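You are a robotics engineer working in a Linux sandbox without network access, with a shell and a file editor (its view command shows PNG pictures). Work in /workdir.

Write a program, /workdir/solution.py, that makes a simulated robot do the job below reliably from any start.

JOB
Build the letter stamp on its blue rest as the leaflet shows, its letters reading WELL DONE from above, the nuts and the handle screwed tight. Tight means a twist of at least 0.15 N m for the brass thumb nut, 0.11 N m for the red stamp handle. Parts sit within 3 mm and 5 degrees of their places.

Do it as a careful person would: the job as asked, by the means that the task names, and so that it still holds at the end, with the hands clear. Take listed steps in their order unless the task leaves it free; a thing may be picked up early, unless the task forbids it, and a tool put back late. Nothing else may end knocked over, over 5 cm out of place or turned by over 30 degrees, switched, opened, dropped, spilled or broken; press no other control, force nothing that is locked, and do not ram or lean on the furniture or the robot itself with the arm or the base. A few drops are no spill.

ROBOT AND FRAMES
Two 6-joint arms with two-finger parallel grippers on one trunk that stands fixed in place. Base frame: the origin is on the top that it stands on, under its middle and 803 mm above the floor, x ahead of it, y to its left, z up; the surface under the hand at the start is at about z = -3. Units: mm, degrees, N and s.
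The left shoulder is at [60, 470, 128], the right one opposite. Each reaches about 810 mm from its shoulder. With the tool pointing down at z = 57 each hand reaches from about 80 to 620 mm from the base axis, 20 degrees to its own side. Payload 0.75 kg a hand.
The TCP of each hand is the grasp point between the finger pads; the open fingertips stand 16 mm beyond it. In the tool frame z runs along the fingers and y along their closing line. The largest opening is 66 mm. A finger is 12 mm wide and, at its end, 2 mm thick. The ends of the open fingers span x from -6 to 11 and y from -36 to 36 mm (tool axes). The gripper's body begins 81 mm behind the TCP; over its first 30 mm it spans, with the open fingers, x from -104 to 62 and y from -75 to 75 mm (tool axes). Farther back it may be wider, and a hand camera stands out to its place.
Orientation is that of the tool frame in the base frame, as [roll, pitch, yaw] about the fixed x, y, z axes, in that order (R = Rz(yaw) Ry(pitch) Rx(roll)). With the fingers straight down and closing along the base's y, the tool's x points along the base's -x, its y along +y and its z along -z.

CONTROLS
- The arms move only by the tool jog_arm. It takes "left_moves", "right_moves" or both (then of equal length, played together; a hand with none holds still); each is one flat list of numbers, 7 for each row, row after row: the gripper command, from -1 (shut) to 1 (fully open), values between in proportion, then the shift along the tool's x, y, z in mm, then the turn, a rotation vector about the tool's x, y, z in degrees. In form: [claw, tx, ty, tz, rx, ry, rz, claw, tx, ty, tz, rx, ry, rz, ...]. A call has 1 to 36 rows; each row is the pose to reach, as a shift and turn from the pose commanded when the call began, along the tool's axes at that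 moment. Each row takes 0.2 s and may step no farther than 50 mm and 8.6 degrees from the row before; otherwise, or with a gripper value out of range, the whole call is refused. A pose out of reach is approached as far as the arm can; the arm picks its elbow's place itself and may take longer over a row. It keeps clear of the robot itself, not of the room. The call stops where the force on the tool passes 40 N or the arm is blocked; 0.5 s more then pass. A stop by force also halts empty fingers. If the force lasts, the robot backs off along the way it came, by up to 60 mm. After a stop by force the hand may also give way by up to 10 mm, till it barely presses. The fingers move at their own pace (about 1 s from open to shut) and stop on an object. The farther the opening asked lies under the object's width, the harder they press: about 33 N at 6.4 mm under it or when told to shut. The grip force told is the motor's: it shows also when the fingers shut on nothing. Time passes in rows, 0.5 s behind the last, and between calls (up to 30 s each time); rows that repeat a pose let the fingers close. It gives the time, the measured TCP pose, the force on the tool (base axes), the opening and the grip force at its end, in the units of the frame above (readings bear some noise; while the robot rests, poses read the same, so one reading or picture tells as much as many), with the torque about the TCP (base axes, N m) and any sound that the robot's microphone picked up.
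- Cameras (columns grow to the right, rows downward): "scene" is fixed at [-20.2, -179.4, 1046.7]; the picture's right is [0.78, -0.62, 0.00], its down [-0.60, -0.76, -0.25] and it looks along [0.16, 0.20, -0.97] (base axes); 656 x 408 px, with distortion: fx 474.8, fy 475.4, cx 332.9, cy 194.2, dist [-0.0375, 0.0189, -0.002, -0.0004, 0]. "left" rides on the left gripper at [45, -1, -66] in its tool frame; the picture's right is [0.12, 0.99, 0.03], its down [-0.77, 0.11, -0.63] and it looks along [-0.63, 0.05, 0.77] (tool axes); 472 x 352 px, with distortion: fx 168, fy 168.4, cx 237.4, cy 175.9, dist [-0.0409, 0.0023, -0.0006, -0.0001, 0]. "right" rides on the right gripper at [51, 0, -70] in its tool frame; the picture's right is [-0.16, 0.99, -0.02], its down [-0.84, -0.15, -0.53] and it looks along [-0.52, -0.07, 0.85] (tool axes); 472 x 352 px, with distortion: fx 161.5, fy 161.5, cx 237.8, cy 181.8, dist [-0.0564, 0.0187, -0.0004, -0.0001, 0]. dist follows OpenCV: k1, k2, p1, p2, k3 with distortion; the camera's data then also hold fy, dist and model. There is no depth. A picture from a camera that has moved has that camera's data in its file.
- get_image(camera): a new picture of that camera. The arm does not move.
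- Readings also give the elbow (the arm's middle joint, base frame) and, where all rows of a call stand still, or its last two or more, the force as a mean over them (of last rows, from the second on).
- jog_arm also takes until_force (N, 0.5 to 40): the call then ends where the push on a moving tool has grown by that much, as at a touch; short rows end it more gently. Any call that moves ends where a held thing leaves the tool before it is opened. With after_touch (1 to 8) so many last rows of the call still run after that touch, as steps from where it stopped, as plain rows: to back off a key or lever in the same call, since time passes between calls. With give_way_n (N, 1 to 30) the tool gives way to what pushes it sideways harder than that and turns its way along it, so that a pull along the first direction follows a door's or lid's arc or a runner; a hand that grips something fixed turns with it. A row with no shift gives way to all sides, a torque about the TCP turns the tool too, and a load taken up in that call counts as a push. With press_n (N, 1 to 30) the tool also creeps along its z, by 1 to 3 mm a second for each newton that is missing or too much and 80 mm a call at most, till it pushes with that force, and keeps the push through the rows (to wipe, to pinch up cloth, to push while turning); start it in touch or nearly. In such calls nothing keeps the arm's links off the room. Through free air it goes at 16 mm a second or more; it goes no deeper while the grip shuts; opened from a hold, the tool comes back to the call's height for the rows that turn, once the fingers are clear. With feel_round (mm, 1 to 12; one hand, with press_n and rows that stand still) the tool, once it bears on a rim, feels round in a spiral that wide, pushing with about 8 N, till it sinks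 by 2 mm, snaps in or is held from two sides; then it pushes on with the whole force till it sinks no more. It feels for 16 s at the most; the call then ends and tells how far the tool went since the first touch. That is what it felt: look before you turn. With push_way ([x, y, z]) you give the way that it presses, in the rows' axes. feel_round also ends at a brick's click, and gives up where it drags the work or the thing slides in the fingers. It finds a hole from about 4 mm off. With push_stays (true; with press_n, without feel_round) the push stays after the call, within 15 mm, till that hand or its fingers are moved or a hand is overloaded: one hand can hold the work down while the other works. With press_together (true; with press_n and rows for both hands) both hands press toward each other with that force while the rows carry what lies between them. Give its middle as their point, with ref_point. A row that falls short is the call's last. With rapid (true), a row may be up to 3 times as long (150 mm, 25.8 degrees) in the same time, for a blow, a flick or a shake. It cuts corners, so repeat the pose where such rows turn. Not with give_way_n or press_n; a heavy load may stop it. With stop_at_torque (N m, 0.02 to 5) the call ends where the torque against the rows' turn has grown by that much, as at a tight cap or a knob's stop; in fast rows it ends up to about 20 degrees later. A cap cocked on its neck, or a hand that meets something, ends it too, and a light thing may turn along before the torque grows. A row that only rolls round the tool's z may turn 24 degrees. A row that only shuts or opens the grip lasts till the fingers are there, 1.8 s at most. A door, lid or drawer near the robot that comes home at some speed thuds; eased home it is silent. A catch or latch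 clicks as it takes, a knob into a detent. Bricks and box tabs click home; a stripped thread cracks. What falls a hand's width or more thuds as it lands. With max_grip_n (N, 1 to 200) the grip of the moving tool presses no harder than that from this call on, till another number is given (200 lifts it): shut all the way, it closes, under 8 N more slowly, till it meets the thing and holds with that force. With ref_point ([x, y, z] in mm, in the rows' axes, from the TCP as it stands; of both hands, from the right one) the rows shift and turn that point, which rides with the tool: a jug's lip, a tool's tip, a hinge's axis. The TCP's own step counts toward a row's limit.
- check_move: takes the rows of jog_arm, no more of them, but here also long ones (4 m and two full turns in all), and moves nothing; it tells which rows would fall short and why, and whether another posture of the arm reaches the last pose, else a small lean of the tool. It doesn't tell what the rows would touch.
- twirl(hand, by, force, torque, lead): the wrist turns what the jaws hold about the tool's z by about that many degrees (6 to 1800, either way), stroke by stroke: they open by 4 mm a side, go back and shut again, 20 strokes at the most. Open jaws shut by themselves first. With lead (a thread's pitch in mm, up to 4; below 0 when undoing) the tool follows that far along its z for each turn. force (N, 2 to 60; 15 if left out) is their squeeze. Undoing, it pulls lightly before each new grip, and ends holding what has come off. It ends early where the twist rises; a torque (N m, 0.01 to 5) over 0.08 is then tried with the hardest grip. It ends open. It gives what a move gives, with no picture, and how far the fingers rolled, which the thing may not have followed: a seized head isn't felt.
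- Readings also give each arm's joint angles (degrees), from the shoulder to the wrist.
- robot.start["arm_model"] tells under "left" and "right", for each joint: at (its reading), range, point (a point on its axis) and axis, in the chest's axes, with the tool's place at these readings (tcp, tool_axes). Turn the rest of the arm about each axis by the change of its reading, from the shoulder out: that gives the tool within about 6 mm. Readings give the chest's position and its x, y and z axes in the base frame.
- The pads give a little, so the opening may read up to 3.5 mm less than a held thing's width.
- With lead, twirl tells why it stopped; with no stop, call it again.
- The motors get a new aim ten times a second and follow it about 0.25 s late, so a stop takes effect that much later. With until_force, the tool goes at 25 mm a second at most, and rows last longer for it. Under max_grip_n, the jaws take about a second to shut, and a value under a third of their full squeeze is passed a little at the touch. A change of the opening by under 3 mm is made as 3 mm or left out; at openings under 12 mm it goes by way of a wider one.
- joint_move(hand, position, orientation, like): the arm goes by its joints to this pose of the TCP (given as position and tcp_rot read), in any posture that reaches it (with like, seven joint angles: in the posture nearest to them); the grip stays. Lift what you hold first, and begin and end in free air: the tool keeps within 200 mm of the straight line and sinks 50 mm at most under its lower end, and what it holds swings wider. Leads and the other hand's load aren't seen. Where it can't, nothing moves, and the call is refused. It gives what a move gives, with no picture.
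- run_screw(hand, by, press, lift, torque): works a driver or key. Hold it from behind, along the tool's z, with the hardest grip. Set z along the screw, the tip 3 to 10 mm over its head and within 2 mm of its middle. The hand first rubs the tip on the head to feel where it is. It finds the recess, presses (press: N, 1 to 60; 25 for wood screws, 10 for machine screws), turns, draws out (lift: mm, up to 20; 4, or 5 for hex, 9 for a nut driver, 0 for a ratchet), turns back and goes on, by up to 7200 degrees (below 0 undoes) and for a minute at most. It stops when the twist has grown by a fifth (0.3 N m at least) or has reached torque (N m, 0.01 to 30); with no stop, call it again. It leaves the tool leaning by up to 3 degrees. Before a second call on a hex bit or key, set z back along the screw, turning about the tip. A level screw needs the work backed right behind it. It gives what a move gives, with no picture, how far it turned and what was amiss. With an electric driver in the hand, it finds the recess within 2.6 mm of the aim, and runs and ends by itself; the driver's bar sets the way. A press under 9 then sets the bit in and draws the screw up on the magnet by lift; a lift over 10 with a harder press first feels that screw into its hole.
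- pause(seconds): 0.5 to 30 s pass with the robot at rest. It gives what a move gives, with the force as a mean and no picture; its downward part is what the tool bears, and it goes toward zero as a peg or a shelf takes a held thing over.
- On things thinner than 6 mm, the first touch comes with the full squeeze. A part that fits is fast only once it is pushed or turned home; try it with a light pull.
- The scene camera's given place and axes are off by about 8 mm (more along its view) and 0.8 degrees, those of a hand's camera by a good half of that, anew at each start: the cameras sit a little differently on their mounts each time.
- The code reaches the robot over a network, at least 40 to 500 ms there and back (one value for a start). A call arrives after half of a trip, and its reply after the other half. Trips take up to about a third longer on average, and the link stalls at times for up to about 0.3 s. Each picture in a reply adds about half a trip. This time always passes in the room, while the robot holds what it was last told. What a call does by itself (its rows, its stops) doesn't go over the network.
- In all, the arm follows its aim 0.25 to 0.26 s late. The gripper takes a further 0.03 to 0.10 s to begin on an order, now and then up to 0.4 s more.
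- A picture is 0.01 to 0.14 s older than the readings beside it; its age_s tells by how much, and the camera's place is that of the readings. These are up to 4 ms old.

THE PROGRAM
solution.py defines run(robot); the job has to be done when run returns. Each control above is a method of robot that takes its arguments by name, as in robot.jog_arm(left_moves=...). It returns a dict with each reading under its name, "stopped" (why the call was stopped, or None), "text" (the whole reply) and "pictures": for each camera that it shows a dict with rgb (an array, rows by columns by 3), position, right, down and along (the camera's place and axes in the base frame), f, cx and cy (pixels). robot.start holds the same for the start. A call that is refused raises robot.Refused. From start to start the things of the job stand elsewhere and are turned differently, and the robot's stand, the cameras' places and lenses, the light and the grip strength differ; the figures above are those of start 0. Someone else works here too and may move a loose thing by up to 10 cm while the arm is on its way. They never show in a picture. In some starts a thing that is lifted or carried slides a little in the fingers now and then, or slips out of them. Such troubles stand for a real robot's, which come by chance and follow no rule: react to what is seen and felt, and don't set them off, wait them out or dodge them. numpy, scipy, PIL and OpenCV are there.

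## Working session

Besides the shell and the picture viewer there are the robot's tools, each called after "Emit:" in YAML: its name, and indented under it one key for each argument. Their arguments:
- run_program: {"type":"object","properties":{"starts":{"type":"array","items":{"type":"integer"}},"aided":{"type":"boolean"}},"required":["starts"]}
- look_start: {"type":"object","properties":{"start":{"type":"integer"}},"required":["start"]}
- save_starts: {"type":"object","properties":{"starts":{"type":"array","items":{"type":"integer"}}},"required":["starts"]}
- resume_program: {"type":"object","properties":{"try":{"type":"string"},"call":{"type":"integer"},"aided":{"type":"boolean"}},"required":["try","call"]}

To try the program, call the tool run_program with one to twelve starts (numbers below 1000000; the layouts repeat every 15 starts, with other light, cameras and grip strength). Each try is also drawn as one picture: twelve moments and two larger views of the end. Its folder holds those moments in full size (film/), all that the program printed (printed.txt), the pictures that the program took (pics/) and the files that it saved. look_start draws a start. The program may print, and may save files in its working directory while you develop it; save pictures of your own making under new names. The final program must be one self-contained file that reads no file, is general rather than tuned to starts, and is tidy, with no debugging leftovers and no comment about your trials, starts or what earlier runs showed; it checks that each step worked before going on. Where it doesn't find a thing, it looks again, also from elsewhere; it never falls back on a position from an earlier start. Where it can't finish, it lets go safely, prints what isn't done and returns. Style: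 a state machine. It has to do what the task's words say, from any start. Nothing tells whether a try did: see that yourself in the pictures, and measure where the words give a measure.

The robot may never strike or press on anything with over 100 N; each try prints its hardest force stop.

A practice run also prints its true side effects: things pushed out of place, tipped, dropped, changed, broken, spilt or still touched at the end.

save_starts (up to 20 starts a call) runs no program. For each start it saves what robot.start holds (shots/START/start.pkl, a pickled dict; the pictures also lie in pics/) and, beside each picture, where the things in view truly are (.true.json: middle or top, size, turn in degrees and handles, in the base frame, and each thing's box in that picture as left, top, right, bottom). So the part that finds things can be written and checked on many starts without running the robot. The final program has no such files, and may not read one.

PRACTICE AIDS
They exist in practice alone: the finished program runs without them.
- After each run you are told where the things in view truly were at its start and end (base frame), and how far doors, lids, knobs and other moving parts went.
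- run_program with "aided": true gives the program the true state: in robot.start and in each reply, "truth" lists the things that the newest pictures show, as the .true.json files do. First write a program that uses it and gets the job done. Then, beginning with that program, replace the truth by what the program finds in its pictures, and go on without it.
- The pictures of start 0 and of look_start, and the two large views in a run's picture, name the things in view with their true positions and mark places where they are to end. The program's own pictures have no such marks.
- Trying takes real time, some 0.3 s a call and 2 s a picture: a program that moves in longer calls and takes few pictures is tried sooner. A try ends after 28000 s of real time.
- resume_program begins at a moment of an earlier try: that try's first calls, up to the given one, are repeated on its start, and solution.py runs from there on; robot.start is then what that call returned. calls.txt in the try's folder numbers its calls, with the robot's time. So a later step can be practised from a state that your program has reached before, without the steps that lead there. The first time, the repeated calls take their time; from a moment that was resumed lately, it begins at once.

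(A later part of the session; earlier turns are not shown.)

```bash
cd /workdir && cat src/e_view.py src/f_hand.py
```

```text
# ------------------------------------------------------------------ seeing

GAMMA = 2.2


class Edges:
    """A thing's edge points in a picture, and the picture's contrast across each of them.

    slope tells how far each point moves across its edge, in pixels, when the thing shifts
    (mm) or turns (degrees) in the camera's axes or grows (percent).
    """

    def __init__(self, view, thing, placed, scale):
        picture = self.picture = view.picture
        points, along, tint, seen = thing.shape.seen_from(inv(placed)[:3, 3] / scale)
        spots = apply(placed, points * scale)
        arms = spots - apply(placed, thing.shape.middle * scale)
        pixels = picture.project(spots)
        keep = np.flatnonzero(seen & (spots[:, 2] > 20) & (norm(spots) < 270) & picture.inside(pixels, 4))
        if thing is not view.fingers:
            keep = keep[~thing.shape.hides(inv(placed)[:3, 3] / scale, points[keep])]
            keep = keep[~view.hidden(spots[keep], thing)]
        self.pixels, self.tint, spots, arms = pixels[keep], tint[keep], spots[keep], arms[keep]
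        self.marks = np.isin(keep, np.flatnonzero(thing.shape.rows[:, 16]))
        self.along = unit(picture.project(spots + 0.2 * along[keep] @ placed[:3, :3].T) - self.pixels)
        self.across = np.c_[-self.along[:, 1], self.along[:, 0]]
        shift = ((picture.project(spots[:, None] + 0.01 * np.eye(3)) - self.pixels[:, None]) * self.across[:, None]).sum(2) * 100
        self.slope = np.c_[shift, np.radians(np.cross(arms, shift)), (shift * arms).sum(1) / 100]
        apart = self.pixels[None] - self.pixels[:, None]
        gap, lengthwise = (abs((apart * way[:, None]).sum(2)) for way in (self.across, self.along))
        crowded = (gap > 0.5) & (gap < 2.2) & (lengthwise < 4) & (abs(self.along @ self.along.T) > 0.95)
        self.trust = np.where(crowded.any(1), 0.2, 1.0)

    def scan(self, reach):
        steps = np.arange(-reach - 0.5, reach + 0.6, 0.5)
        line = self.pixels[:, None] + steps[:, None] * self.across[:, None]
        values = sum(self.picture.sample(line + aside * self.along[:, None]) for aside in (-1.3, 0, 1.3)) / 3
        if reach < 6:  # A blurred edge is steepest at its true place only in linear light.
            level = values.mean(1, keepdims=True) + 10
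            values = level / GAMMA * (np.maximum(values + 10, 0) / level) ** GAMMA
        fall = values[:, :-2] - values[:, 2:]
        self.contrast = np.where(self.tint.any(1)[:, None], np.maximum((fall * self.tint[:, None]).sum(2), 0), 0.7 * norm(fall))
        self.steps, self.reach = steps[1:-1], reach
        self.strength = self.contrast ** 2 / (self.contrast ** 2 + self.picture.faint ** 2)

    def search(self, mean, cov, prior_mean, prior_weight, chance):
        """The change of pose that puts most points on contrast, by narrowing random draws."""
        strength = (self.strength + 0.5 * self.contrast / (self.contrast + 25)) * np.sqrt(self.trust)[:, None]
        best = mean
        for _ in range(7):
            blur = np.sqrt(np.median(((self.slope @ cov) * self.slope).sum(1))) / 2
            wide = ndimage.maximum_filter1d(strength, 1 + 2 * int(blur), axis=1)
            wide = ndimage.gaussian_filter1d(wide, blur + 0.5, axis=1)
            draws = mean + chance.standard_normal((1500, 7)) @ np.linalg.cholesky(cov + 1e-6 * np.eye(7)).T
            places = np.clip(np.rint((draws @ self.slope.T + self.reach) * 2).astype(int), 0, len(self.steps) - 1)
            off = draws - prior_mean
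            score = wide[np.arange(len(wide)), places].sum(1) - 0.3 * ((off @ prior_weight) * off).sum(1)
            order = np.argsort(-score)[:30]
            best, mean, cov = draws[order[:5]].mean(0), draws[order].mean(0), np.cov(draws[order].T) * 1.3
            if blur < 0.3:
                break
        return best

    def match(self, expected, tolerance):
        """For each point the offset of the clearest edge near the expected one, and its weight."""
        before, here, after = self.contrast[:, :-2], self.contrast[:, 1:-1], self.contrast[:, 2:]
        places = self.steps[1:-1] + np.clip(0.25 * (before - after) / np.minimum(before - 2 * here + after, -1e-6), -1, 1)
        score = (here >= before) * (here > after) * np.sqrt(here) * np.exp(-0.5 * ((places - expected[:, None]) / tolerance) ** 2)
        pick = np.arange(len(score)), score.argmax(1)
        near = np.maximum(0, 1 - ((places[pick] - expected) / (2 * tolerance)) ** 2) ** 2
        return places[pick], self.strength[:, 1:-1][pick] * near * (score[pick] > 0) * self.trust


class Fit:
    """A thing's pose in a camera's axes that best explains the picture, given the belief."""

    PIXEL_ERROR = 0.4

    def __init__(self, view, thing):
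        self.view, self.thing = view, thing
        self.placed, self.scale = inv(view.camera()) @ thing.pose(), thing.size()
        self.floor = np.r_[np.add((0.06, 0.06, 0.15), thing.slack), np.multiply((0.15, 0.15, 0.1), thing.shaky), 0.15 * np.sqrt(thing.shaky)]
        self.count, self.support, self.marks, self.surprise = 0, 0.0, 1.0, 0.0
        slope = view.belief.slope(self.miss)[1]
        cov = slope @ view.belief.cov @ slope.T + np.diag(self.floor ** 2)
        prior_weight, moved = np.linalg.inv(cov), np.zeros(7)
        for share in (1.0, 0.2, 0.0):
            edges = self.edges = Edges(view, thing, self.placed, self.scale)
            if len(edges.pixels) < 10:
                return
            doubt = share * np.sqrt(np.percentile(((edges.slope @ cov) * edges.slope).sum(1), 90))
            edges.scan(int(min(3.5 * doubt + 4, 50)))
            step = np.zeros(7)
            if doubt > 0.9:
                step = edges.search(step, cov * (1.3 * share) ** 2, -moved, prior_weight, view.chance)
            for tolerance in (1.5, 1.0, 0.7, 0.6) if share else (0.7, 0.6):
                offsets, weights = edges.match(edges.slope @ step, tolerance)
                weighted = edges.slope.T * weights / self.PIXEL_ERROR ** 2
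                self.weight = weighted @ edges.slope
                step = np.linalg.solve(self.weight + prior_weight, weighted @ offsets - prior_weight @ moved)
            self.pull = weighted @ offsets - self.weight @ step
            middle = apply(self.placed, thing.shape.middle * self.scale) + step[:3]
            self.scale *= 1 + step[6] / 100
            self.placed = pose(middle, turn(step[3:6]) @ self.placed[:3, :3]) @ pose(-thing.shape.middle * self.scale)
            moved += step
        self.weights = weights
        self.count, self.support = edges.trust.sum(), weights.sum() / edges.trust.sum()
        if edges.marks.any():
            self.marks = weights[edges.marks].sum() / edges.trust[edges.marks].sum()
        self.surprise = np.sqrt(moved @ prior_weight @ moved)

    def miss(self):
        """How the believed pose and scale differ from the fitted ones."""
        believed, size, middle = inv(self.view.camera()) @ self.thing.pose(), self.thing.size(), self.thing.shape.middle
        return np.r_[apply(believed, middle * size) - apply(self.placed, middle * self.scale),
                     turn_of(believed @ inv(self.placed)), 100 * (size / self.scale - 1)]

    def accept(self):
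        self.view.belief.learn(self.miss, self.weight, self.pull, self.floor)


class View:
    """A picture from a hand's camera; it holds until that hand moves."""

    def __init__(self, arm, data, things):
        self.belief, self.camera, self.things = arm.belief, arm.camera, things
        self.picture, self.fingers = Picture(data), Fingers(arm)
        self.chance = np.random.default_rng(0)
        arm.read_at(self.picture.told @ inv(arm.mount), arm.angles)

    def hidden(self, spots, looked_for):
        """Which points, in the camera's axes, lie behind the fingers or another thing."""
        hidden, camera = np.zeros(len(spots), bool), self.camera()
        for thing in [self.fingers] + [thing for thing in self.things if thing.known and thing not in looked_for.members]:
            back = inv(thing.pose()) @ camera
            hidden |= thing.shape.hides(back[:3, 3] / thing.scale(), apply(back, spots) / thing.scale(),
                                        1.0 if thing is self.fingers else -0.3)
        return hidden

    def colours(self, points, thing):
        """The picture at these points of a thing, whatever its exposure; NaN where they do not show."""
        spots = apply(inv(self.camera()), points)
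        pixels = self.picture.project(spots)
        shown = self.picture.inside(pixels) & ~self.hidden(spots, thing)
        return np.where(shown[:, None], self.picture.sample(pixels[None])[0] / self.picture.rgb.mean((0, 1)), np.nan)

    def clear(self):
        """An image that is 1 where the fingers leave the view clear."""
        picture, back = self.picture, inv(self.fingers.pose()) @ self.camera()
        pixels = np.dstack(np.meshgrid(np.arange(2, picture.width, 4), np.arange(2, picture.height, 4)))
        hidden = self.fingers.shape.hides(back[:3, 3], apply(back, 300 * picture.rays(pixels)), 2.0)
        return cv2.resize(np.float32(~hidden).reshape(pixels.shape[:2]), (picture.width, picture.height))


# ------------------------------------------------------------------ moving

DOWN = pose(rotation=np.diag([-1.0, 1, -1]))
TIP = 16.0
PAD_MIDDLE, PINCH = 3.0, 4.5
WIDEST = 66.0
WRIST_LIMIT = 173.0
TRAVEL_HEIGHT = 108.0
TRUNK_CLEAR = 150.0
SHOULDER_CLEAR = (0, 55, 125, 160, 180), (138, 181, 181, 158, 164)


class Trouble(Exception):
    """A step did not go as it should."""


class OutOfReach(Trouble):
    """The arm cannot get there."""


class Hand(Arm):
    """Moves an arm to true poses, leading each joint by as much as it trails its command.

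    How far the joints trail, and where exactly the command stands, is learnt from each move.
    """

    def __init__(self, robot, belief, side):
        super().__init__(belief, side, robot.start)
        self.robot, self.reply, self.claw = robot, robot.start, 1.0
        self.drive = Belief()
        self.drive.reset("friction", (0.06, 0.15, 0.12, 0.06, 0.08, 0.06, 0.1))
        self.drive.reset("droop", (0.001, 0.15, 0.1, 0.001, 0.03, 0.001, 0.1))
        self.lose_aim()

    def send(self, rows, options):
        try:
            self.reply = self.robot.jog_arm(**{self.side + "_moves": np.ravel(rows).round(4).tolist()}, **options)
        except self.robot.Refused:
            self.lose_aim()
            raise
        self.take(self.reply)
        return self.reply

    def lose_aim(self):
        """After a call that sets the command by itself, it is known only roughly."""
        self.aim = self.ease()
        self.drive.reset("aim", (4, 4, 8, 1, 1, 1))

    def trail(self, angles, ways):
        """By how much the joints trail their commands when they move these ways."""
        reach = (abs(self.linkage.load(angles)[1]) - 5) / 2.5 * np.eye(6)[1]
        friction = self.drive["friction"] + (0.2, 0.68, 0.46, 0.2, 0.25, 0.2, 0.22)
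        droop = self.drive["droop"] + (0, -0.8, -0.46, 0, 0, 0, -0.3)
        return droop[:6] + droop[6] * reach + ways * (friction[:6] + friction[6] * reach)

    def learn_trail(self, moved):
        to_joints = np.linalg.inv(self.linkage.slope(self.angles)[1])

        def miss():
            aim = self.aim @ nudge(self.drive["aim"])
            ahead = np.r_[aim[:3, 3] - self.read[:3, 3], turn_of(aim @ inv(self.read))]
            return to_joints @ ahead - self.trail(self.angles, self.ways * moved)

        scatter = to_joints * (0.45, 0.45, 0.45, 0.17, 0.17, 0.17)
        floor = np.where(moved, 0.06, (0.25, 0.9, 0.5, 0.25, 0.3, 0.25))
        self.drive.loosen("aim", (0.1, 0.1, 0.1, 0.02, 0.02, 0.02))
        self.drive.learn(miss, np.linalg.inv(scatter @ scatter.T), np.zeros(6), floor)
        self.aim = self.aim @ nudge(self.drive["aim"])
        self.drive.mean[self.drive.slots["aim"]] = 0

    def angles_for(self, goal, angles=None, unwind=True):
        """The readings at which the tool truly is at the goal, or None if it is out of reach.

        Unless it may unwind, the wrist rather stays at its limit than swings all the way round.
        """
        angles = self.angles if angles is None else angles
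        for _ in range(3):
            angles = self.linkage.solve(goal @ inv(self.pose(angles)) @ self.linkage.chain(angles)[0], angles)
            if angles is None:
                return None
        return np.r_[angles[:5], np.clip(wrap(angles[5]) if unwind else angles[5], -WRIST_LIMIT, WRIST_LIMIT)]

    def cramped(self, angles):
        """By how much the gripper's body would be too near its shoulder, which depends on the wrist's angle."""
        tool = self.linkage.chain(angles)[0]
        least = np.interp(abs(wrap(angles[5] + 10)), *SHOULDER_CLEAR) * min(1, 1.09 - tool[2, 3] / 400)
        return max(0, least - norm((apply(tool, (0, 0, -110)) - self.linkage.points[0])[:2]))

    def jog(self, aims, **options):
        """Command a run of poses, one a row; a torque asked for may end it early."""
        while aims:
            rows = [np.r_[self.claw, six_of(inv(self.aim) @ aim)] for aim in aims[:36]]
            rows = list(itertools.takewhile(lambda row: norm(row[4:]) < 170, rows))
            reply = self.send(rows, options)
            self.aim, aims = aims[len(rows) - 1], aims[len(rows):]
            if reply["stopped"]:
                self.lose_aim()
                if "torque" in reply["stopped"]:
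                    return
                raise Trouble(reply["stopped"])
            if any("out of reach" in key for key in reply):
                self.lose_aim()
                raise OutOfReach("the %s hand fell short" % self.side)

    def line(self, start, goal, step):
        """Joint angles along a straight, eased line to the goal, up to so many mm a row."""
        end = self.angles_for(goal, start, unwind=min(goal[2, 3], self.pose(start)[2, 3]) > TRAVEL_HEIGHT - 15)
        if end is None:
            raise OutOfReach("a place is out of the %s hand's reach" % self.side)
        first, last = (self.linkage.chain(angles)[0] for angles in (start, end))
        length = norm(last[:3, 3] - first[:3, 3])
        swing = max(norm(turn_of(inv(first) @ last)), norm(self.linkage.slope(start)[1][3:] @ (end - start)))
        count = int(max(1.6 * length / step, swing / 5, 1 + np.sqrt(length) / 1.4)) + 1
        path = [start]
        for share in (1 - np.cos(np.pi * np.arange(1, count + 1) / count)) / 2:
            between = self.linkage.chain(start + share * (end - start))[0]
            between[:3, 3] = first[:3, 3] + share * (last[:3, 3] - first[:3, 3])
            path.append(self.linkage.solve(between, path[-1]))
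            if path[-1] is None:
                raise OutOfReach("the way is out of the %s hand's reach" % self.side)
        return path[1:]

    def follow(self, path, **options):
        """Run through these joint angles, one set a row; tells which joints moved freely at the end."""
        aims, anchor, turned_at = [], self.angles, self.angles
        self.ways = self.ways * 0.5
        for angles in path:
            ways = np.where(abs(angles - anchor) > 0.03, np.sign(angles - anchor), self.ways)
            turned_at = np.where(ways != self.ways, anchor, turned_at)
            anchor, self.ways = np.where(abs(angles - anchor) > 0.03, angles, anchor), ways
            aims.append(self.linkage.chain(angles + self.trail(angles, ways))[0])
        self.jog(aims + aims[-1:], **options)
        return (self.angles - turned_at) * self.ways > 0.3

    def move(self, *goals, step=35.0, free=True):
        """Go through the goals; free tells that the hand touches nothing at the end."""
        path = [self.angles]
        for goal in goals:
            path += self.line(path[-1], goal, step)
        moved = self.follow(path[1:])
        if free:
            self.learn_trail(moved)

    def travel(self, goal, height=TRAVEL_HEIGHT, detour=False):
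        """Go to the goal above everything on the table; by a detour if the trunk is in the way."""
        start = self.pose()
        rise, over = (flat(z=max(height - end[2, 3], 0)) @ end for end in (start, goal))
        way = [rise] if rise[2, 3] - start[2, 3] > 3 else []
        nearest = min(np.linspace(rise[:3, 3], over[:3, 3]), key=lambda spot: norm(spot[:2]))
        if detour:
            way += [flat(x=max(TRUNK_CLEAR + 60 - end[0, 3], 0)) @ end for end in (rise, over)]
        elif norm(nearest[:2]) < min(TRUNK_CLEAR, norm(start[:2, 3]), norm(goal[:2, 3])) - 10:
            way.append(pose((TRUNK_CLEAR, nearest[1], nearest[2]), rise[:3, :3]))
        try:
            self.move(*way, over, *([goal] if over[2, 3] > goal[2, 3] else []))
        except OutOfReach:
            if detour:
                raise
            self.travel(goal, height, detour=True)

    def lift(self, by, **options):
        self.move(flat(z=by) @ self.pose(), **options)

    def ease(self):
        """The command that leaves the arm where it is, pressing on nothing."""
        self.ways = np.zeros(6)
        return self.linkage.chain(self.angles + self.trail(self.angles, self.ways))[0]

    def twist(self, by):
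        """Roll the wrist alone, clockwise as seen from above."""
        start = self.ease()
        start = start @ flat(yaw=yaw_of(inv(start) @ self.aim))
        self.jog([start @ flat(yaw=angle) for angle in np.linspace(0, by, 2 + int(abs(by) / 23))])

    def swing(self, by, rate, axis, **options):
        """Turn what the pads hold clockwise about its axis, which lies so far along the tool's x, pressing it down lightly."""
        path = [self.angles]
        for angle in np.linspace(0, by, 2 + int(abs(by) / rate))[1:]:
            depth = min(angle / 10, 3) + THREAD_PITCH * angle / 360
            path.append(self.linkage.solve(self.read @ flat(axis, 0, depth, angle) @ flat(-axis), path[-1]))
            if path[-1] is None:
                raise OutOfReach("the %s hand cannot turn here" % self.side)
        self.follow(path[1:], rapid=rate > 8, **options)

    def torque(self):
        return self.reply[self.side + "_moment"][2]

    def open_to(self, width, **options):
        rows = 2 + int(abs(width - self.opening) / 12)
        self.claw = float(np.clip(2 * width / WIDEST - 1, -1, 1))
        self.jog([self.ease()] * rows, **options)
```

```bash
cd /workdir && cat src/g_find.py src/h_parts.py
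```

```text
# ----------------------------------------------------------------- finding

def by_score(guess):
    return guess[0]


def chroma(rgb):
    """Colours as complex numbers: the angle is the hue, the length the saturation."""
    return rgb @ np.exp(1j * np.radians([0, 120, 240])) / (np.maximum(rgb.max(-1), 0) + 8)


def likeness(rgb, colour):
    """From 0 to 1: how like a colour, given as hue and saturation, these values are."""
    hue, saturation = colour
    off = chroma(rgb) * np.exp(-1j * np.radians(hue)) - saturation
    glare = 0.7 * (rgb[..., 1] > 235)
    return np.maximum((1 + (off.real / (0.1 + 0.4 * saturation)) ** 2 + (off.imag / 0.17) ** 2) ** -2, glare)


def face_values(view, part, placed, points):
    """The picture at a grid of points on the top of a part at this pose."""
    points = np.insert(points, 2, part.shape.middle[2], axis=-1) * part.size()
    return view.picture.sample(view.picture.project(apply(inv(view.camera()) @ placed, points)))


def read_letter(view, block, placed):
    """How well the likeliest letter matches the top of a block, that letter, and its turn."""
    ticks = np.arange(-20, 21) / 2
    face = face_values(view, block, placed, np.dstack(np.meshgrid(ticks, ticks))) @ np.float32([0.3, 0.5, 0.2])
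    matches = []
    for letter, quarters in itertools.product(STROKES, range(4)):
        sheet = np.rot90(cv2.GaussianBlur(np.float32(glyph(letter)), None, 12)[60:-60:10, 60:-60:10], -quarters)
        match = cv2.matchTemplate(face, sheet * (-1 if letter in DARK_LETTERS else 1), cv2.TM_CCOEFF_NORMED)
        matches.append((match.max(), letter, 90 * quarters % (180 if letter in "ON" else 360)))
    return max(matches)


class Chart:
    """A picture laid flat on a level plane, with holes and the borders of a part's colour marked in it."""

    WAYS = 16

    def __init__(self, view, part, middle, reach):
        self.view, self.part, self.middle = view, part, np.array(middle, float)
        self.grain = 2.0 if part.large else 0.75
        self.margin = int((part.shape.radius + 10) / self.grain)
        self.cells = int(reach / self.grain)
        spots = apply(inv(view.camera()), self.grid(self.cells + self.margin))
        pixels = view.picture.project(spots)
        self.rgb = cv2.GaussianBlur(view.picture.sample(pixels), None, 0.6)
        seen = (view.picture.sample(pixels, view.clear()) > 0.5) & view.picture.inside(pixels) & (spots[..., 2] > 20)
        like, shade = np.float32(likeness(self.rgb, part.colour)), np.log(np.maximum(self.rgb, 0) + 20)

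        def moved(image, way):
            return np.roll(image, -np.rint([way.real, way.imag]).astype(int), (0, 1))

        def differs(first, second):
            change = np.square(first - second).sum(2)
            return change / (change + 0.06)

        dip = ndimage.maximum_filter(ndimage.black_tophat(shade.mean(2), 11), 3) ** 2
        self.holes = np.where(seen, dip / (dip + 0.1), np.float32(0.2))
        self.borders = []
        for way in np.exp(2j * np.pi * np.arange(self.WAYS) / self.WAYS):
            border = differs(shade, moved(shade, 4 * way)) * (1 - 0.6 * differs(moved(shade, 1.5j * way), moved(shade, -1.5j * way)))
            self.borders.append(np.where(seen & moved(seen, 4 * way), like * border, np.float32(0.08)))

    def grid(self, cells):
        ticks = np.arange(-cells, cells + 1) * self.grain
        x, y = np.meshgrid(ticks, ticks, indexing="ij")
        return np.dstack([x, y, 0 * x]) + self.middle

    def shifted(self, placed, cell):
        return flat(*np.subtract(cell, self.cells) * self.grain) @ placed

    def cover(self, placed, size=1.0):
        """The cells that the part covers at this pose; and the eye and the cells in the part's axes."""
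        size *= self.part.scale()
        eye, plane = (apply(inv(placed), points) / size for points in (self.view.camera()[:3, 3], self.grid(self.margin)))
        return self.part.shape.hides(eye, (2 * plane - eye).reshape(-1, 3)).reshape(plane.shape[:2]), eye, plane

    def match(self, placed, size):
        """How well the part's outline and holes fit, for each shift of it from this upright pose."""
        mask, _, plane = self.cover(placed, size)
        depth = ndimage.distance_transform_edt(mask)
        inward = np.gradient(ndimage.gaussian_filter(np.float32(mask), 1.5))
        ring = np.argwhere((depth > 1.9) & (depth < 2.9))
        ring = ring[np.argsort(np.arctan2(*(ring - ring.mean(0)).T))][::1 + len(ring) // 90]
        size, sides = 2 * self.cells + 1, ([], [], [], [])
        for i, j in ring:
            way = np.degrees(np.arctan2(-inward[1][i, j], -inward[0][i, j]))
            sides[round((way - yaw_of(placed)) / 90) % 4].append(self.borders[round(way / 360 * self.WAYS)][i:i + size, j:j + size])
        score = np.mean([np.log(sum(side) / len(side) + 1e-3) for side in sides if side], axis=0)
        for hole in self.part.shape.holes:
            i, j = np.unravel_index(norm(plane - hole).argmin(), mask.shape)
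            score += np.log(self.holes[i:i + size, j:j + size] + 0.2) / len(self.part.shape.holes) / 2
        return np.exp(score)

    def upright(self, floor):
        """The likeliest poses of the part standing on the floor, each with its score."""
        poses = [flat(*self.middle[:2], floor, yaw) for yaw in range(0, self.part.period, 5 if self.part.large else 15)]
        scores = np.max([[self.match(placed, size) for placed in poses] for size in self.part.sizes], axis=0)
        best = scores.max(0)
        peaks = np.argwhere(best == ndimage.maximum_filter(best, 11))
        peaks = sorted(map(tuple, peaks), key=lambda peak: -best[peak])[:6]
        return [(best[i, j], self.shifted(poses[scores[:, i, j].argmax()], (i, j))) for i, j in peaks]

    def fallen(self):
        """The poses, at any tilt, that best cover the patch of the part's colour in the middle, each with its score."""
        part, middle = self.part, self.cells + self.margin
        core, ground = np.s_[middle - 12:middle + 13, middle - 12:middle + 13], np.median(self.rgb, axis=(0, 1))
        brighter = np.clip(6 * (self.rgb.max(2) / (ground.max() + 1) - 1.1), 0, 1)
        like = (likeness(self.rgb, part.colour) * np.maximum(brighter, 1 - likeness(ground, part.colour) / 2))[core]
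        if np.percentile(like, 75) < 0.25:
            return []
        body = chroma(np.median(self.rgb[core][like >= np.percentile(like, 65)], axis=0))

        def alike(rgb):
            off = (chroma(rgb) - body) * np.exp(-1j * np.angle(body))
            return 1 / (1 + ((off.real / 0.17) ** 2 + (off.imag / 0.1) ** 2) ** 2)

        patch = ndimage.grey_closing(alike(self.rgb) * np.maximum(brighter, 1 - 2 * alike(ground)), 5)

        def guess(placed):
            mask, eye, plane = self.cover(placed)
            sole = abs(eye + (plane - eye) * eye[2] / (eye[2] - plane[..., 2:])).max(2) < part.sole / 2 * (eye[2] < 0)
            inside = mask & ~sole
            around = ndimage.maximum_filter(mask, 9) & ~inside
            scores = cv2.matchTemplate(np.float32(patch), np.float32(inside / inside.sum() - around / around.sum()), cv2.TM_CCORR)
            return scores.max(), self.shifted(placed, np.unravel_index(scores.argmax(), scores.shape))

        found = []
        for tilt in part.tilts:
            guesses = [guess(flat(*self.middle, yaw) @ leaning(tilt) @ flat(*-part.shape.middle / 2, spin))
                       for yaw in range(0, 360, 15) for spin in range(0, part.period, 45)]
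            found += sorted(guesses, key=by_score)[-6:]
        return [(score, placed) for score, placed in found if score > 0.56]


# ------------------------------------------------------------------- parts

class Part:
    """A part whose pose is kept relative to what carries it: the table, another part or a hand.

    It is laid out shelf above the table; fallen, it may lie at one of the tilts and show a sole
    of another colour. Its place in the stamp is home, a point of its base, at any of its turns.
    It is gripped with the fingertips at the height tip, and meets its base entry above its place.
    """

    side, shelf, sole, tilts = "right", 0.0, 0.0, ()
    shaky, slack, size_doubt, sizes = 1.0, 0.0, 0.05, (1.0,)
    period, turns = 180, (0, 180)
    opening = parting = WIDEST
    sink, torque, letter = 4.0, None, None

    def __init__(self, belief, base=None, home=None):
        self.belief, self.base, self.home, self.members = belief, base, home, (self,)
        self.carrier, self.seat, self.offset = None, np.zeros(3), pose()
        self.rise, self.tight = 0.0, False
        self.hint, self.troubles, self.set_downs, self.failed_grips = None, 0, 0, []
        belief.reset((self, "size"), [self.size_doubt])

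    @property
    def large(self):
        return self.shape.radius > 50

    @property
    def known(self):
        return self.carrier is not None and self.carrier.known

    @property
    def placed(self):
        return self.carrier is not None and self.carrier is self.base

    @property
    def done(self):
        return self.placed and (self.tight or not self.torque)

    def scale(self):
        return 1 + self.belief["scale"][0] / 100

    def size(self):
        """The scale at which it appears in pictures, where rounded edges mislead."""
        return self.scale() + self.belief[self, "size"][0] / 100

    def pose(self):
        return self.carrier.pose() @ pose(self.seat * self.scale()) @ self.offset @ nudge(self.belief[self])

    def point(self, x=0.0, y=0.0, z=0.0):
        """The pose of a point of the part, given in nominal mm."""
        return self.pose() @ pose(np.multiply((x, y, z), self.scale()))

    def target(self):
        return self.base.point(*self.home)

    def off_place(self):
        return (inv(self.target()) @ self.pose())[:3, 3]

    def found_in_place(self):
        """Whether it was found in its place, or on the thread above it."""
        x, y, z = self.off_place()
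        turned = abs(wrap(yaw_of(inv(self.target()) @ self.pose()) - np.array(self.turns))).min()
        return np.hypot(x, y) < 3 and tilt_of(self.pose()) < 3 and (z < self.entry + 2 if self.torque else z < 3 and turned < 10)

    def at_thread(self):
        """Whether it is so near its thread that it may have caught."""
        return bool(self.torque) and self.base.known and norm(self.off_place()[:2]) < 8 and self.off_place()[2] < self.entry + 9

    def off_thread(self):
        """Below zero where its hole has gone over the stud: the higher and the farther aside, the more."""
        return self.off_place()[2] - self.entry * self.scale() + norm(self.off_place()[:2]) / 2

    def grip(self, yaw, shift=PAD_MIDDLE, lean=0.0):
        return flat(z=self.tip * self.scale(), yaw=yaw) @ leaning(lean) @ DOWN @ flat(-shift, 0, -TIP)

    def grips(self):
        """The tool's possible poses on the part, each with a cost."""
        return [(self.grip(yaw, shift), abs(shift) / 5) for yaw in (0, 180) for shift in (0, 15, -15, 30, -30)]

    def put(self, carrier, seat, offset, spread):
        self.carrier, self.seat, self.offset = carrier, np.array(seat, float), offset
        self.belief.reset(self, spread)

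    def put_in_place(self):
        """It sits in its place, or as far up its thread as it has still to be turned."""
        if self.torque and not self.placed:
            self.rise = np.clip(self.off_place()[2] + 0.5, 0, self.entry - self.sink)
        self.put(self.base, self.home, flat(z=max(self.rise, 0)), self.play)

    def lose(self):
        self.hint, self.carrier, self.tight = self.pose()[:2, 3], None, False

    def stir(self, share=1.0):
        """It may have slid since it was last seen: in its place within its play, else freely."""
        if self.placed:
            self.belief.fade(self, self.play, np.sqrt(1 - share ** 2))
        elif isinstance(self.carrier, Hand):
            self.belief.loosen(self, share * np.array([3, 0.2, 4, 0.3, 3, 0.5]))
        else:
            self.belief.loosen(self, share * np.array([4, 4, 0.2, 0.1, 0.1, min(200 / self.shape.radius, 8)]))


class Rest(Part):
    name, shape, colour, skin = "rest", rest_shape(), (-151, 0.32), polygon(74)
    sizes = (0.88, 0.92, 0.96, 1.0, 1.04, 1.08)  # It is looked for before the scale is known.


class Frame(Part):
    name, shape, colour, skin = "frame", frame_shape(), (60, 0.16), polygon(10) * (8, 1)
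    shelf, width, tip, entry = RUNNER_TOP, FRAME_WIDTH, 1.0, WALL_TOP - LEDGE_TOP
    play = (1.5, 1.5, 0.2, 0.15, 0.1, 1.0)


class Plate(Part):
    name, shape, colour, skin = "plate", plate_shape(), (30, 0.5), polygon(36) * (2.5, 1)
    shelf, width, tip, entry = RUNNER_TOP, PLATE_WIDTH, -1.0, STUD_TOP - COLLAR_TOP
    play = (0.45, 0.45, 0.2, 0.2, 0.1, 0.4)


class Block(Part):
    COLOURS = {"W": (9, 0.68), "E": (51, 0.71), "L": (111, 0.52), "D": (-140, 0.45), "O": (26, 0.67), "N": (-71, 0.37)}
    side, skin = "left", np.vstack([rectangle(14.2, width) for width in (3, 8, 13)])
    shelf, shaky, size_doubt, period = BOARD_TOP, 12.0, 1.0, 90
    sole, tilts = STEM_WIDTH, (22, 45, 65, 85, 112, 140, 180)
    width, tip, entry, opening, parting = 16.3, STEM_TOP + 2, STEM_TOP, 31.0, 23.0
    play = (0.5, 0.5, 0.3, 0.2, 0.2, 2.0)

    def __init__(self, belief, base, home, letter):
        super().__init__(belief, base, home)
        self.name, self.letter = "letter " + letter, letter
        self.shape, self.colour = block_shape(letter), self.COLOURS[letter]
        self.turns = (0, 180) if letter in "ON" else (0,)

    def grips(self):
        """Held by its letter's left and right, it has to be set down and taken afresh."""
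        return [(self.grip(yaw, lean=lean), 28 * (yaw % 180 > 0) + abs(lean) / 2) for yaw in range(0, 360, 90) for lean in (0, 7, -7)]


class Nut(Part):
    name, shape, colour, skin = "nut", nut_shape(), (47, 0.66), polygon(15)
    shaky, size_doubt, period, turns = 12.0, 1.0, 1, range(0, 360, 10)
    width, tip, entry, opening, parting = 21.0, 4.0, STUD_TOP - COLLAR_TOP - PLATE_THICK, 30.0, 37.0
    shelf, sink, torque, notch = BOARD_TOP, 1.2, 0.15, 6.0
    play = (0.3, 0.3, 0.6, 0.2, 0.2, 12)

    def grips(self):
        return [(self.grip(yaw), 0) for yaw in range(0, 360, 15)]


class Handle(Nut):
    name, shape, colour, skin = "handle", handle_shape(), (7, 0.7), polygon(22)
    width, tip, entry, opening, parting = 30.0, 25.0, PLATE_STUD_TOP - PLATE_THICK, 44.0, 46.0
    tilts, sink, torque, notch = (30, 55, 79, 100, 125), 3.5, 0.11, 2.0
```

```bash
cd /workdir && cat src/i_bench.py
```

```text
# --------------------------------------------------------------- the bench

SIDES = {"left": 1, "right": -1}
SEARCH_SPOTS = [(x, y) for x in (15, 100, 185, 270) for y in (-230, 230)] + [(125, 0), (165, 0), (215, 0), (280, 0)]


class Bench:
    """Both hands and all the parts; looks at them, and looks for them."""

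    def __init__(self, robot):
        self.robot, self.belief = robot, Belief()
        belief = self.belief
        belief.reset("scale", [3.0])
        self.table = Table(belief)
        self.hands = {side: Hand(robot, belief, side) for side in ("right", "left")}
        self.rest = Rest(belief)
        self.frame = Frame(belief, self.rest, (0, 0, LEDGE_TOP))
        self.plate = Plate(belief, self.frame, (0, 0, COLLAR_TOP))
        self.blocks = [Block(belief, self.frame, (*slot_place(row, column), FRAME_THICK - STEM_TOP), letter)
                       for row, word in enumerate(("WELL", "DONE")) for column, letter in enumerate(word)]
        self.nuts = [Nut(belief, self.frame, (x, 0, COLLAR_TOP + PLATE_THICK)) for x in (-STUD_AT, STUD_AT)]
        self.handle = Handle(belief, self.plate, (0, 0, PLATE_THICK))
        self.stack = Stack(self.frame, self.plate)
        self.steps = [self.frame, *self.blocks, self.plate, *self.nuts, self.handle]
        self.parts = [self.rest] + self.steps
        self.hand, self.view = self.hands["right"], None

    def use(self, side):
        """Work on with this hand, with the other one out of the way; None clears both."""
        for other, hand in self.hands.items():
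            parking = flat(280, 310 * SIDES[other], 135) @ DOWN
            if other != side and norm(hand.pose()[:3, 3] - parking[:3, 3]) > 40:
                hand.travel(parking)
        self.hand = self.hands.get(side, self.hand)

    def holder(self):
        """The hand that holds a part, if one does."""
        return next((part.carrier for part in self.parts if isinstance(part.carrier, Hand)), None)

    def stamp(self):
        """The parts by which the stamp shows, as far as it is built."""
        body = [self.stack] if self.plate.placed else [self.frame] if self.frame.placed else []
        return [self.rest] + body + [nut for nut in self.nuts if nut.done]

    def look(self, *parts):
        """Take a picture and learn from it; returns those of the parts that are not where they should show."""
        side = self.hand.side
        self.view = View(self.hand, self.robot.get_image(camera=side)["pictures"][side], self.parts)
        if self.hand is not self.holder():
            self.track(self.view.fingers, convincing=0.75)
        missing = [part for part in dict.fromkeys(parts) if not self.track(part)]
        if self.stack in parts and self.stack not in missing:
            self.plate.stir(0.3)
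            fit = Fit(self.view, self.plate)
            if fit.support > 0.5 and fit.surprise < 5:
                fit.accept()
        return missing

    def track(self, part, convincing=0.45):
        """Learn from the part's edges in the view, allowing for a slide; tells whether it is there or out of sight."""
        fit = Fit(self.view, part)
        if fit.count < 20:
            return True
        if fit.support < 0.62 or fit.surprise > 3.5:
            firm = self.belief.mean.copy(), self.belief.cov.copy()
            part.stir()
            slid = Fit(self.view, part)
            if slid.support > max(convincing, fit.support + (0.05 if fit.surprise < 4.5 else -0.05)):
                fit = slid
            else:
                self.belief.mean, self.belief.cov = firm
        if fit.support > min(0.33 + fit.surprise / 30, 0.45) and fit.surprise < 6:
            fit.accept()
            return True
        return False

    @staticmethod
    def vantage(spot, height, yaw):
        """A tool pose from which the camera sees the spot between the fingers."""
        return flat(*spot[:2], height, yaw) @ DOWN @ flat(x=-15)

    def find(self, part):
        """Look for the part, first where it was last seen, then all over the table."""
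        if part.known:
            part.lose()
        known = [other.pose()[:2, 3] for other in self.steps if other.carrier is self.table and other.side == part.side]
        near = known[-1] if known else (165, 0) if part is self.rest else (100, 230 * SIDES[part.side])
        spots = SEARCH_SPOTS if part.hint is None else SEARCH_SPOTS + [tuple(part.hint)]
        spots = sorted(spots, key=lambda spot: norm(np.subtract(spot, near if part.hint is None else part.hint)))
        for again in (False, True):
            least, untried, tried, yaw = 0.46 if part.hint is None else 0.3, [], [], 50 * ((again + part.troubles + 1) % 3 - 1)
            for spot in spots:
                if self.go_over(spot, 130, yaw, part.side):
                    least = max(least - 0.06, 0.2)
                    untried = sorted(untried + self.guesses(part, spot, 130, self.floor_at(spot, part))[:3], key=by_score)
                while untried and untried[-1][0] > least:
                    guess = untried.pop()[1]
                    if all(norm(guess[:2, 3] - other) > 15 for other in tried):
                        tried.append(guess[:2, 3])
                        if self.examine(part, guess, yaw, again or part.hint is not None):
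                            return
                        part.carrier = None
        raise Trouble("the %s is nowhere to be seen" % part.name)

    def go_over(self, spot, height, yaw, side):
        """Look down on the spot with the nearer free hand; tells whether it could."""
        free = [other for other, hand in self.hands.items() if hand is not self.holder()]
        self.use(max(free, key=lambda other: SIDES[other] * (spot[1] + 140 * SIDES[side])))
        goal = self.vantage(spot, height, yaw)
        for post, least in ((np.zeros(2), 125), (self.hand.linkage.points[0, :2], 162)):
            goal[:2, 3] = post + (goal[:2, 3] - post) * max(1, least / norm(goal[:2, 3] - post))
        self.hand.claw = 1.0
        try:
            self.hand.travel(goal, height)
        except OutOfReach:
            return False
        self.look()
        return True

    def floor_at(self, spot, part):
        """The height at which the part would lie at the spot: on its board, unless it has strayed."""
        floor = self.table.pose()[2, 3] + part.shelf
        if part.hint is None:
            return floor
        under = [other.point(*other.shape.middle)[2, 3] - 3 for other in self.parts if other.large and other.known and other is not part
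                 and other.shape.hides(np.array([0, 0, 1e4]), apply(inv(other.pose()), [(*spot, floor - 50)]))[0]]
        return max([floor - part.shelf / 3] + under)

    def guesses(self, part, spot, reach, floor):
        """Poses near the spot at which the part may stand, the likeliest first; its twin is left out."""
        eye, top = self.view.camera()[:3, 3], part.shape.middle
        twins = [unit(apply(other.pose(), top) - eye) for other in self.steps if other.known and other is not part and other.name == part.name]
        return [(score, placed) for score, placed in Chart(self.view, part, (*spot, floor + top[2]), reach).upright(floor)
                if all(norm(unit(apply(placed, top) - eye) - twin) > 0.06 for twin in twins)]

    def examine(self, part, guess, yaw, strayed):
        """Look closely at a guess, and take it as the part's pose if it proves right.

        A part that may have strayed can lie at any height or tilt, so it takes a second view.
        """
        spot, height, yaw = guess[:2, 3], *((115, wrap(yaw_of(guess) + 90, 180)) if part.large else (95, yaw))
        if not self.go_over(spot, height, yaw, part.side):
            return False
        floor, tilt = self.floor_at(spot, part), 4 if strayed and part.large and part.shelf else 0.1
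        spread = (2.5, 2.5, 0.02 if part is self.rest else 8 if strayed else 2.5, tilt, tilt, 3 if part.large else 7)
        guesses = self.guesses(part, spot, 25, floor)[:3]
        fits = ((self.try_pose(part, placed, spread), 0.12 * (strayed and score > 0.25)) for score, placed in guesses)
        fit = next((fit for fit, favour in fits if self.is_right(fit, favour * (part in self.nuts))), None)
        if not fit and strayed and part.tilts and guesses:
            fit = self.try_fallen(part, guesses[0][1])
        if not fit:
            return False
        if not part.large:
            fit.floor[6] = 4.0  # From afar, a shadow is easily taken for part of it.
        if tilt_of(part.pose()) < 1:
            self.belief.loosen(part, (30, 30, 0, 0, 0, 10))
        fit.accept()
        return not strayed or (self.go_over(part.pose()[:2, 3], height, yaw + 55, part.side) and not self.look(part))

    def try_pose(self, part, placed, spread):
        """The fit of the part from about this pose, turned as its letter or the stamp's axes ask."""
        turned = read_letter(self.view, part, placed)[2] if part.letter else 180 * (part.large and abs(wrap(yaw_of(placed) + 90)) > 90)
        part.put(self.table, (0, 0, 0), inv(self.table.pose()) @ placed @ flat(yaw=turned), spread)
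        return Fit(self.view, part)

    def is_right(self, fit, favour):
        """Whether the part's edges, colour and letter are there; favour allows for a ground of its own colour."""
        part, placed = fit.thing, self.view.camera() @ fit.placed
        support, marks = fit.support + favour, fit.marks + favour if fit.edges.marks.any() else 0.55
        if fit.count < 25 or support < 0.5 or support + marks < 1 + fit.surprise / 30:
            return False
        if part.letter:
            match, *reading = read_letter(self.view, part, placed)
            if match < 0.75 or reading != [part.letter, 0]:
                return False
        return np.percentile(likeness(face_values(self.view, part, placed, part.skin[None]), part.colour), 25) > 0.2

    def try_fallen(self, part, guess):
        """The best fit of the part lying at any tilt where the guess shows, if there is a fair one."""
        if part.letter:
            match, letter, _ = read_letter(self.view, part, guess)
            if match > 0.7 and letter != part.letter:
                return None
        spread, rated = (5, 5, 5, 8, 8, 15), []
        for cover, placed in Chart(self.view, part, apply(guess, part.shape.middle / 2), 20).fallen():
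            fit = self.try_pose(part, placed, spread)
            facing = max(-unit(fit.placed[:3, 3]) @ fit.placed[:3, 2], 0) if part.letter else 0
            on_its_side = abs(tilt_of(placed) - 85) < 10
            if fit.support > 0.47:
                rated.append((cover + fit.support + facing * (fit.marks - 0.5) + 0.08 * on_its_side, placed))
        return self.try_pose(part, max(rated, key=by_score)[1], spread) if rated else None
```

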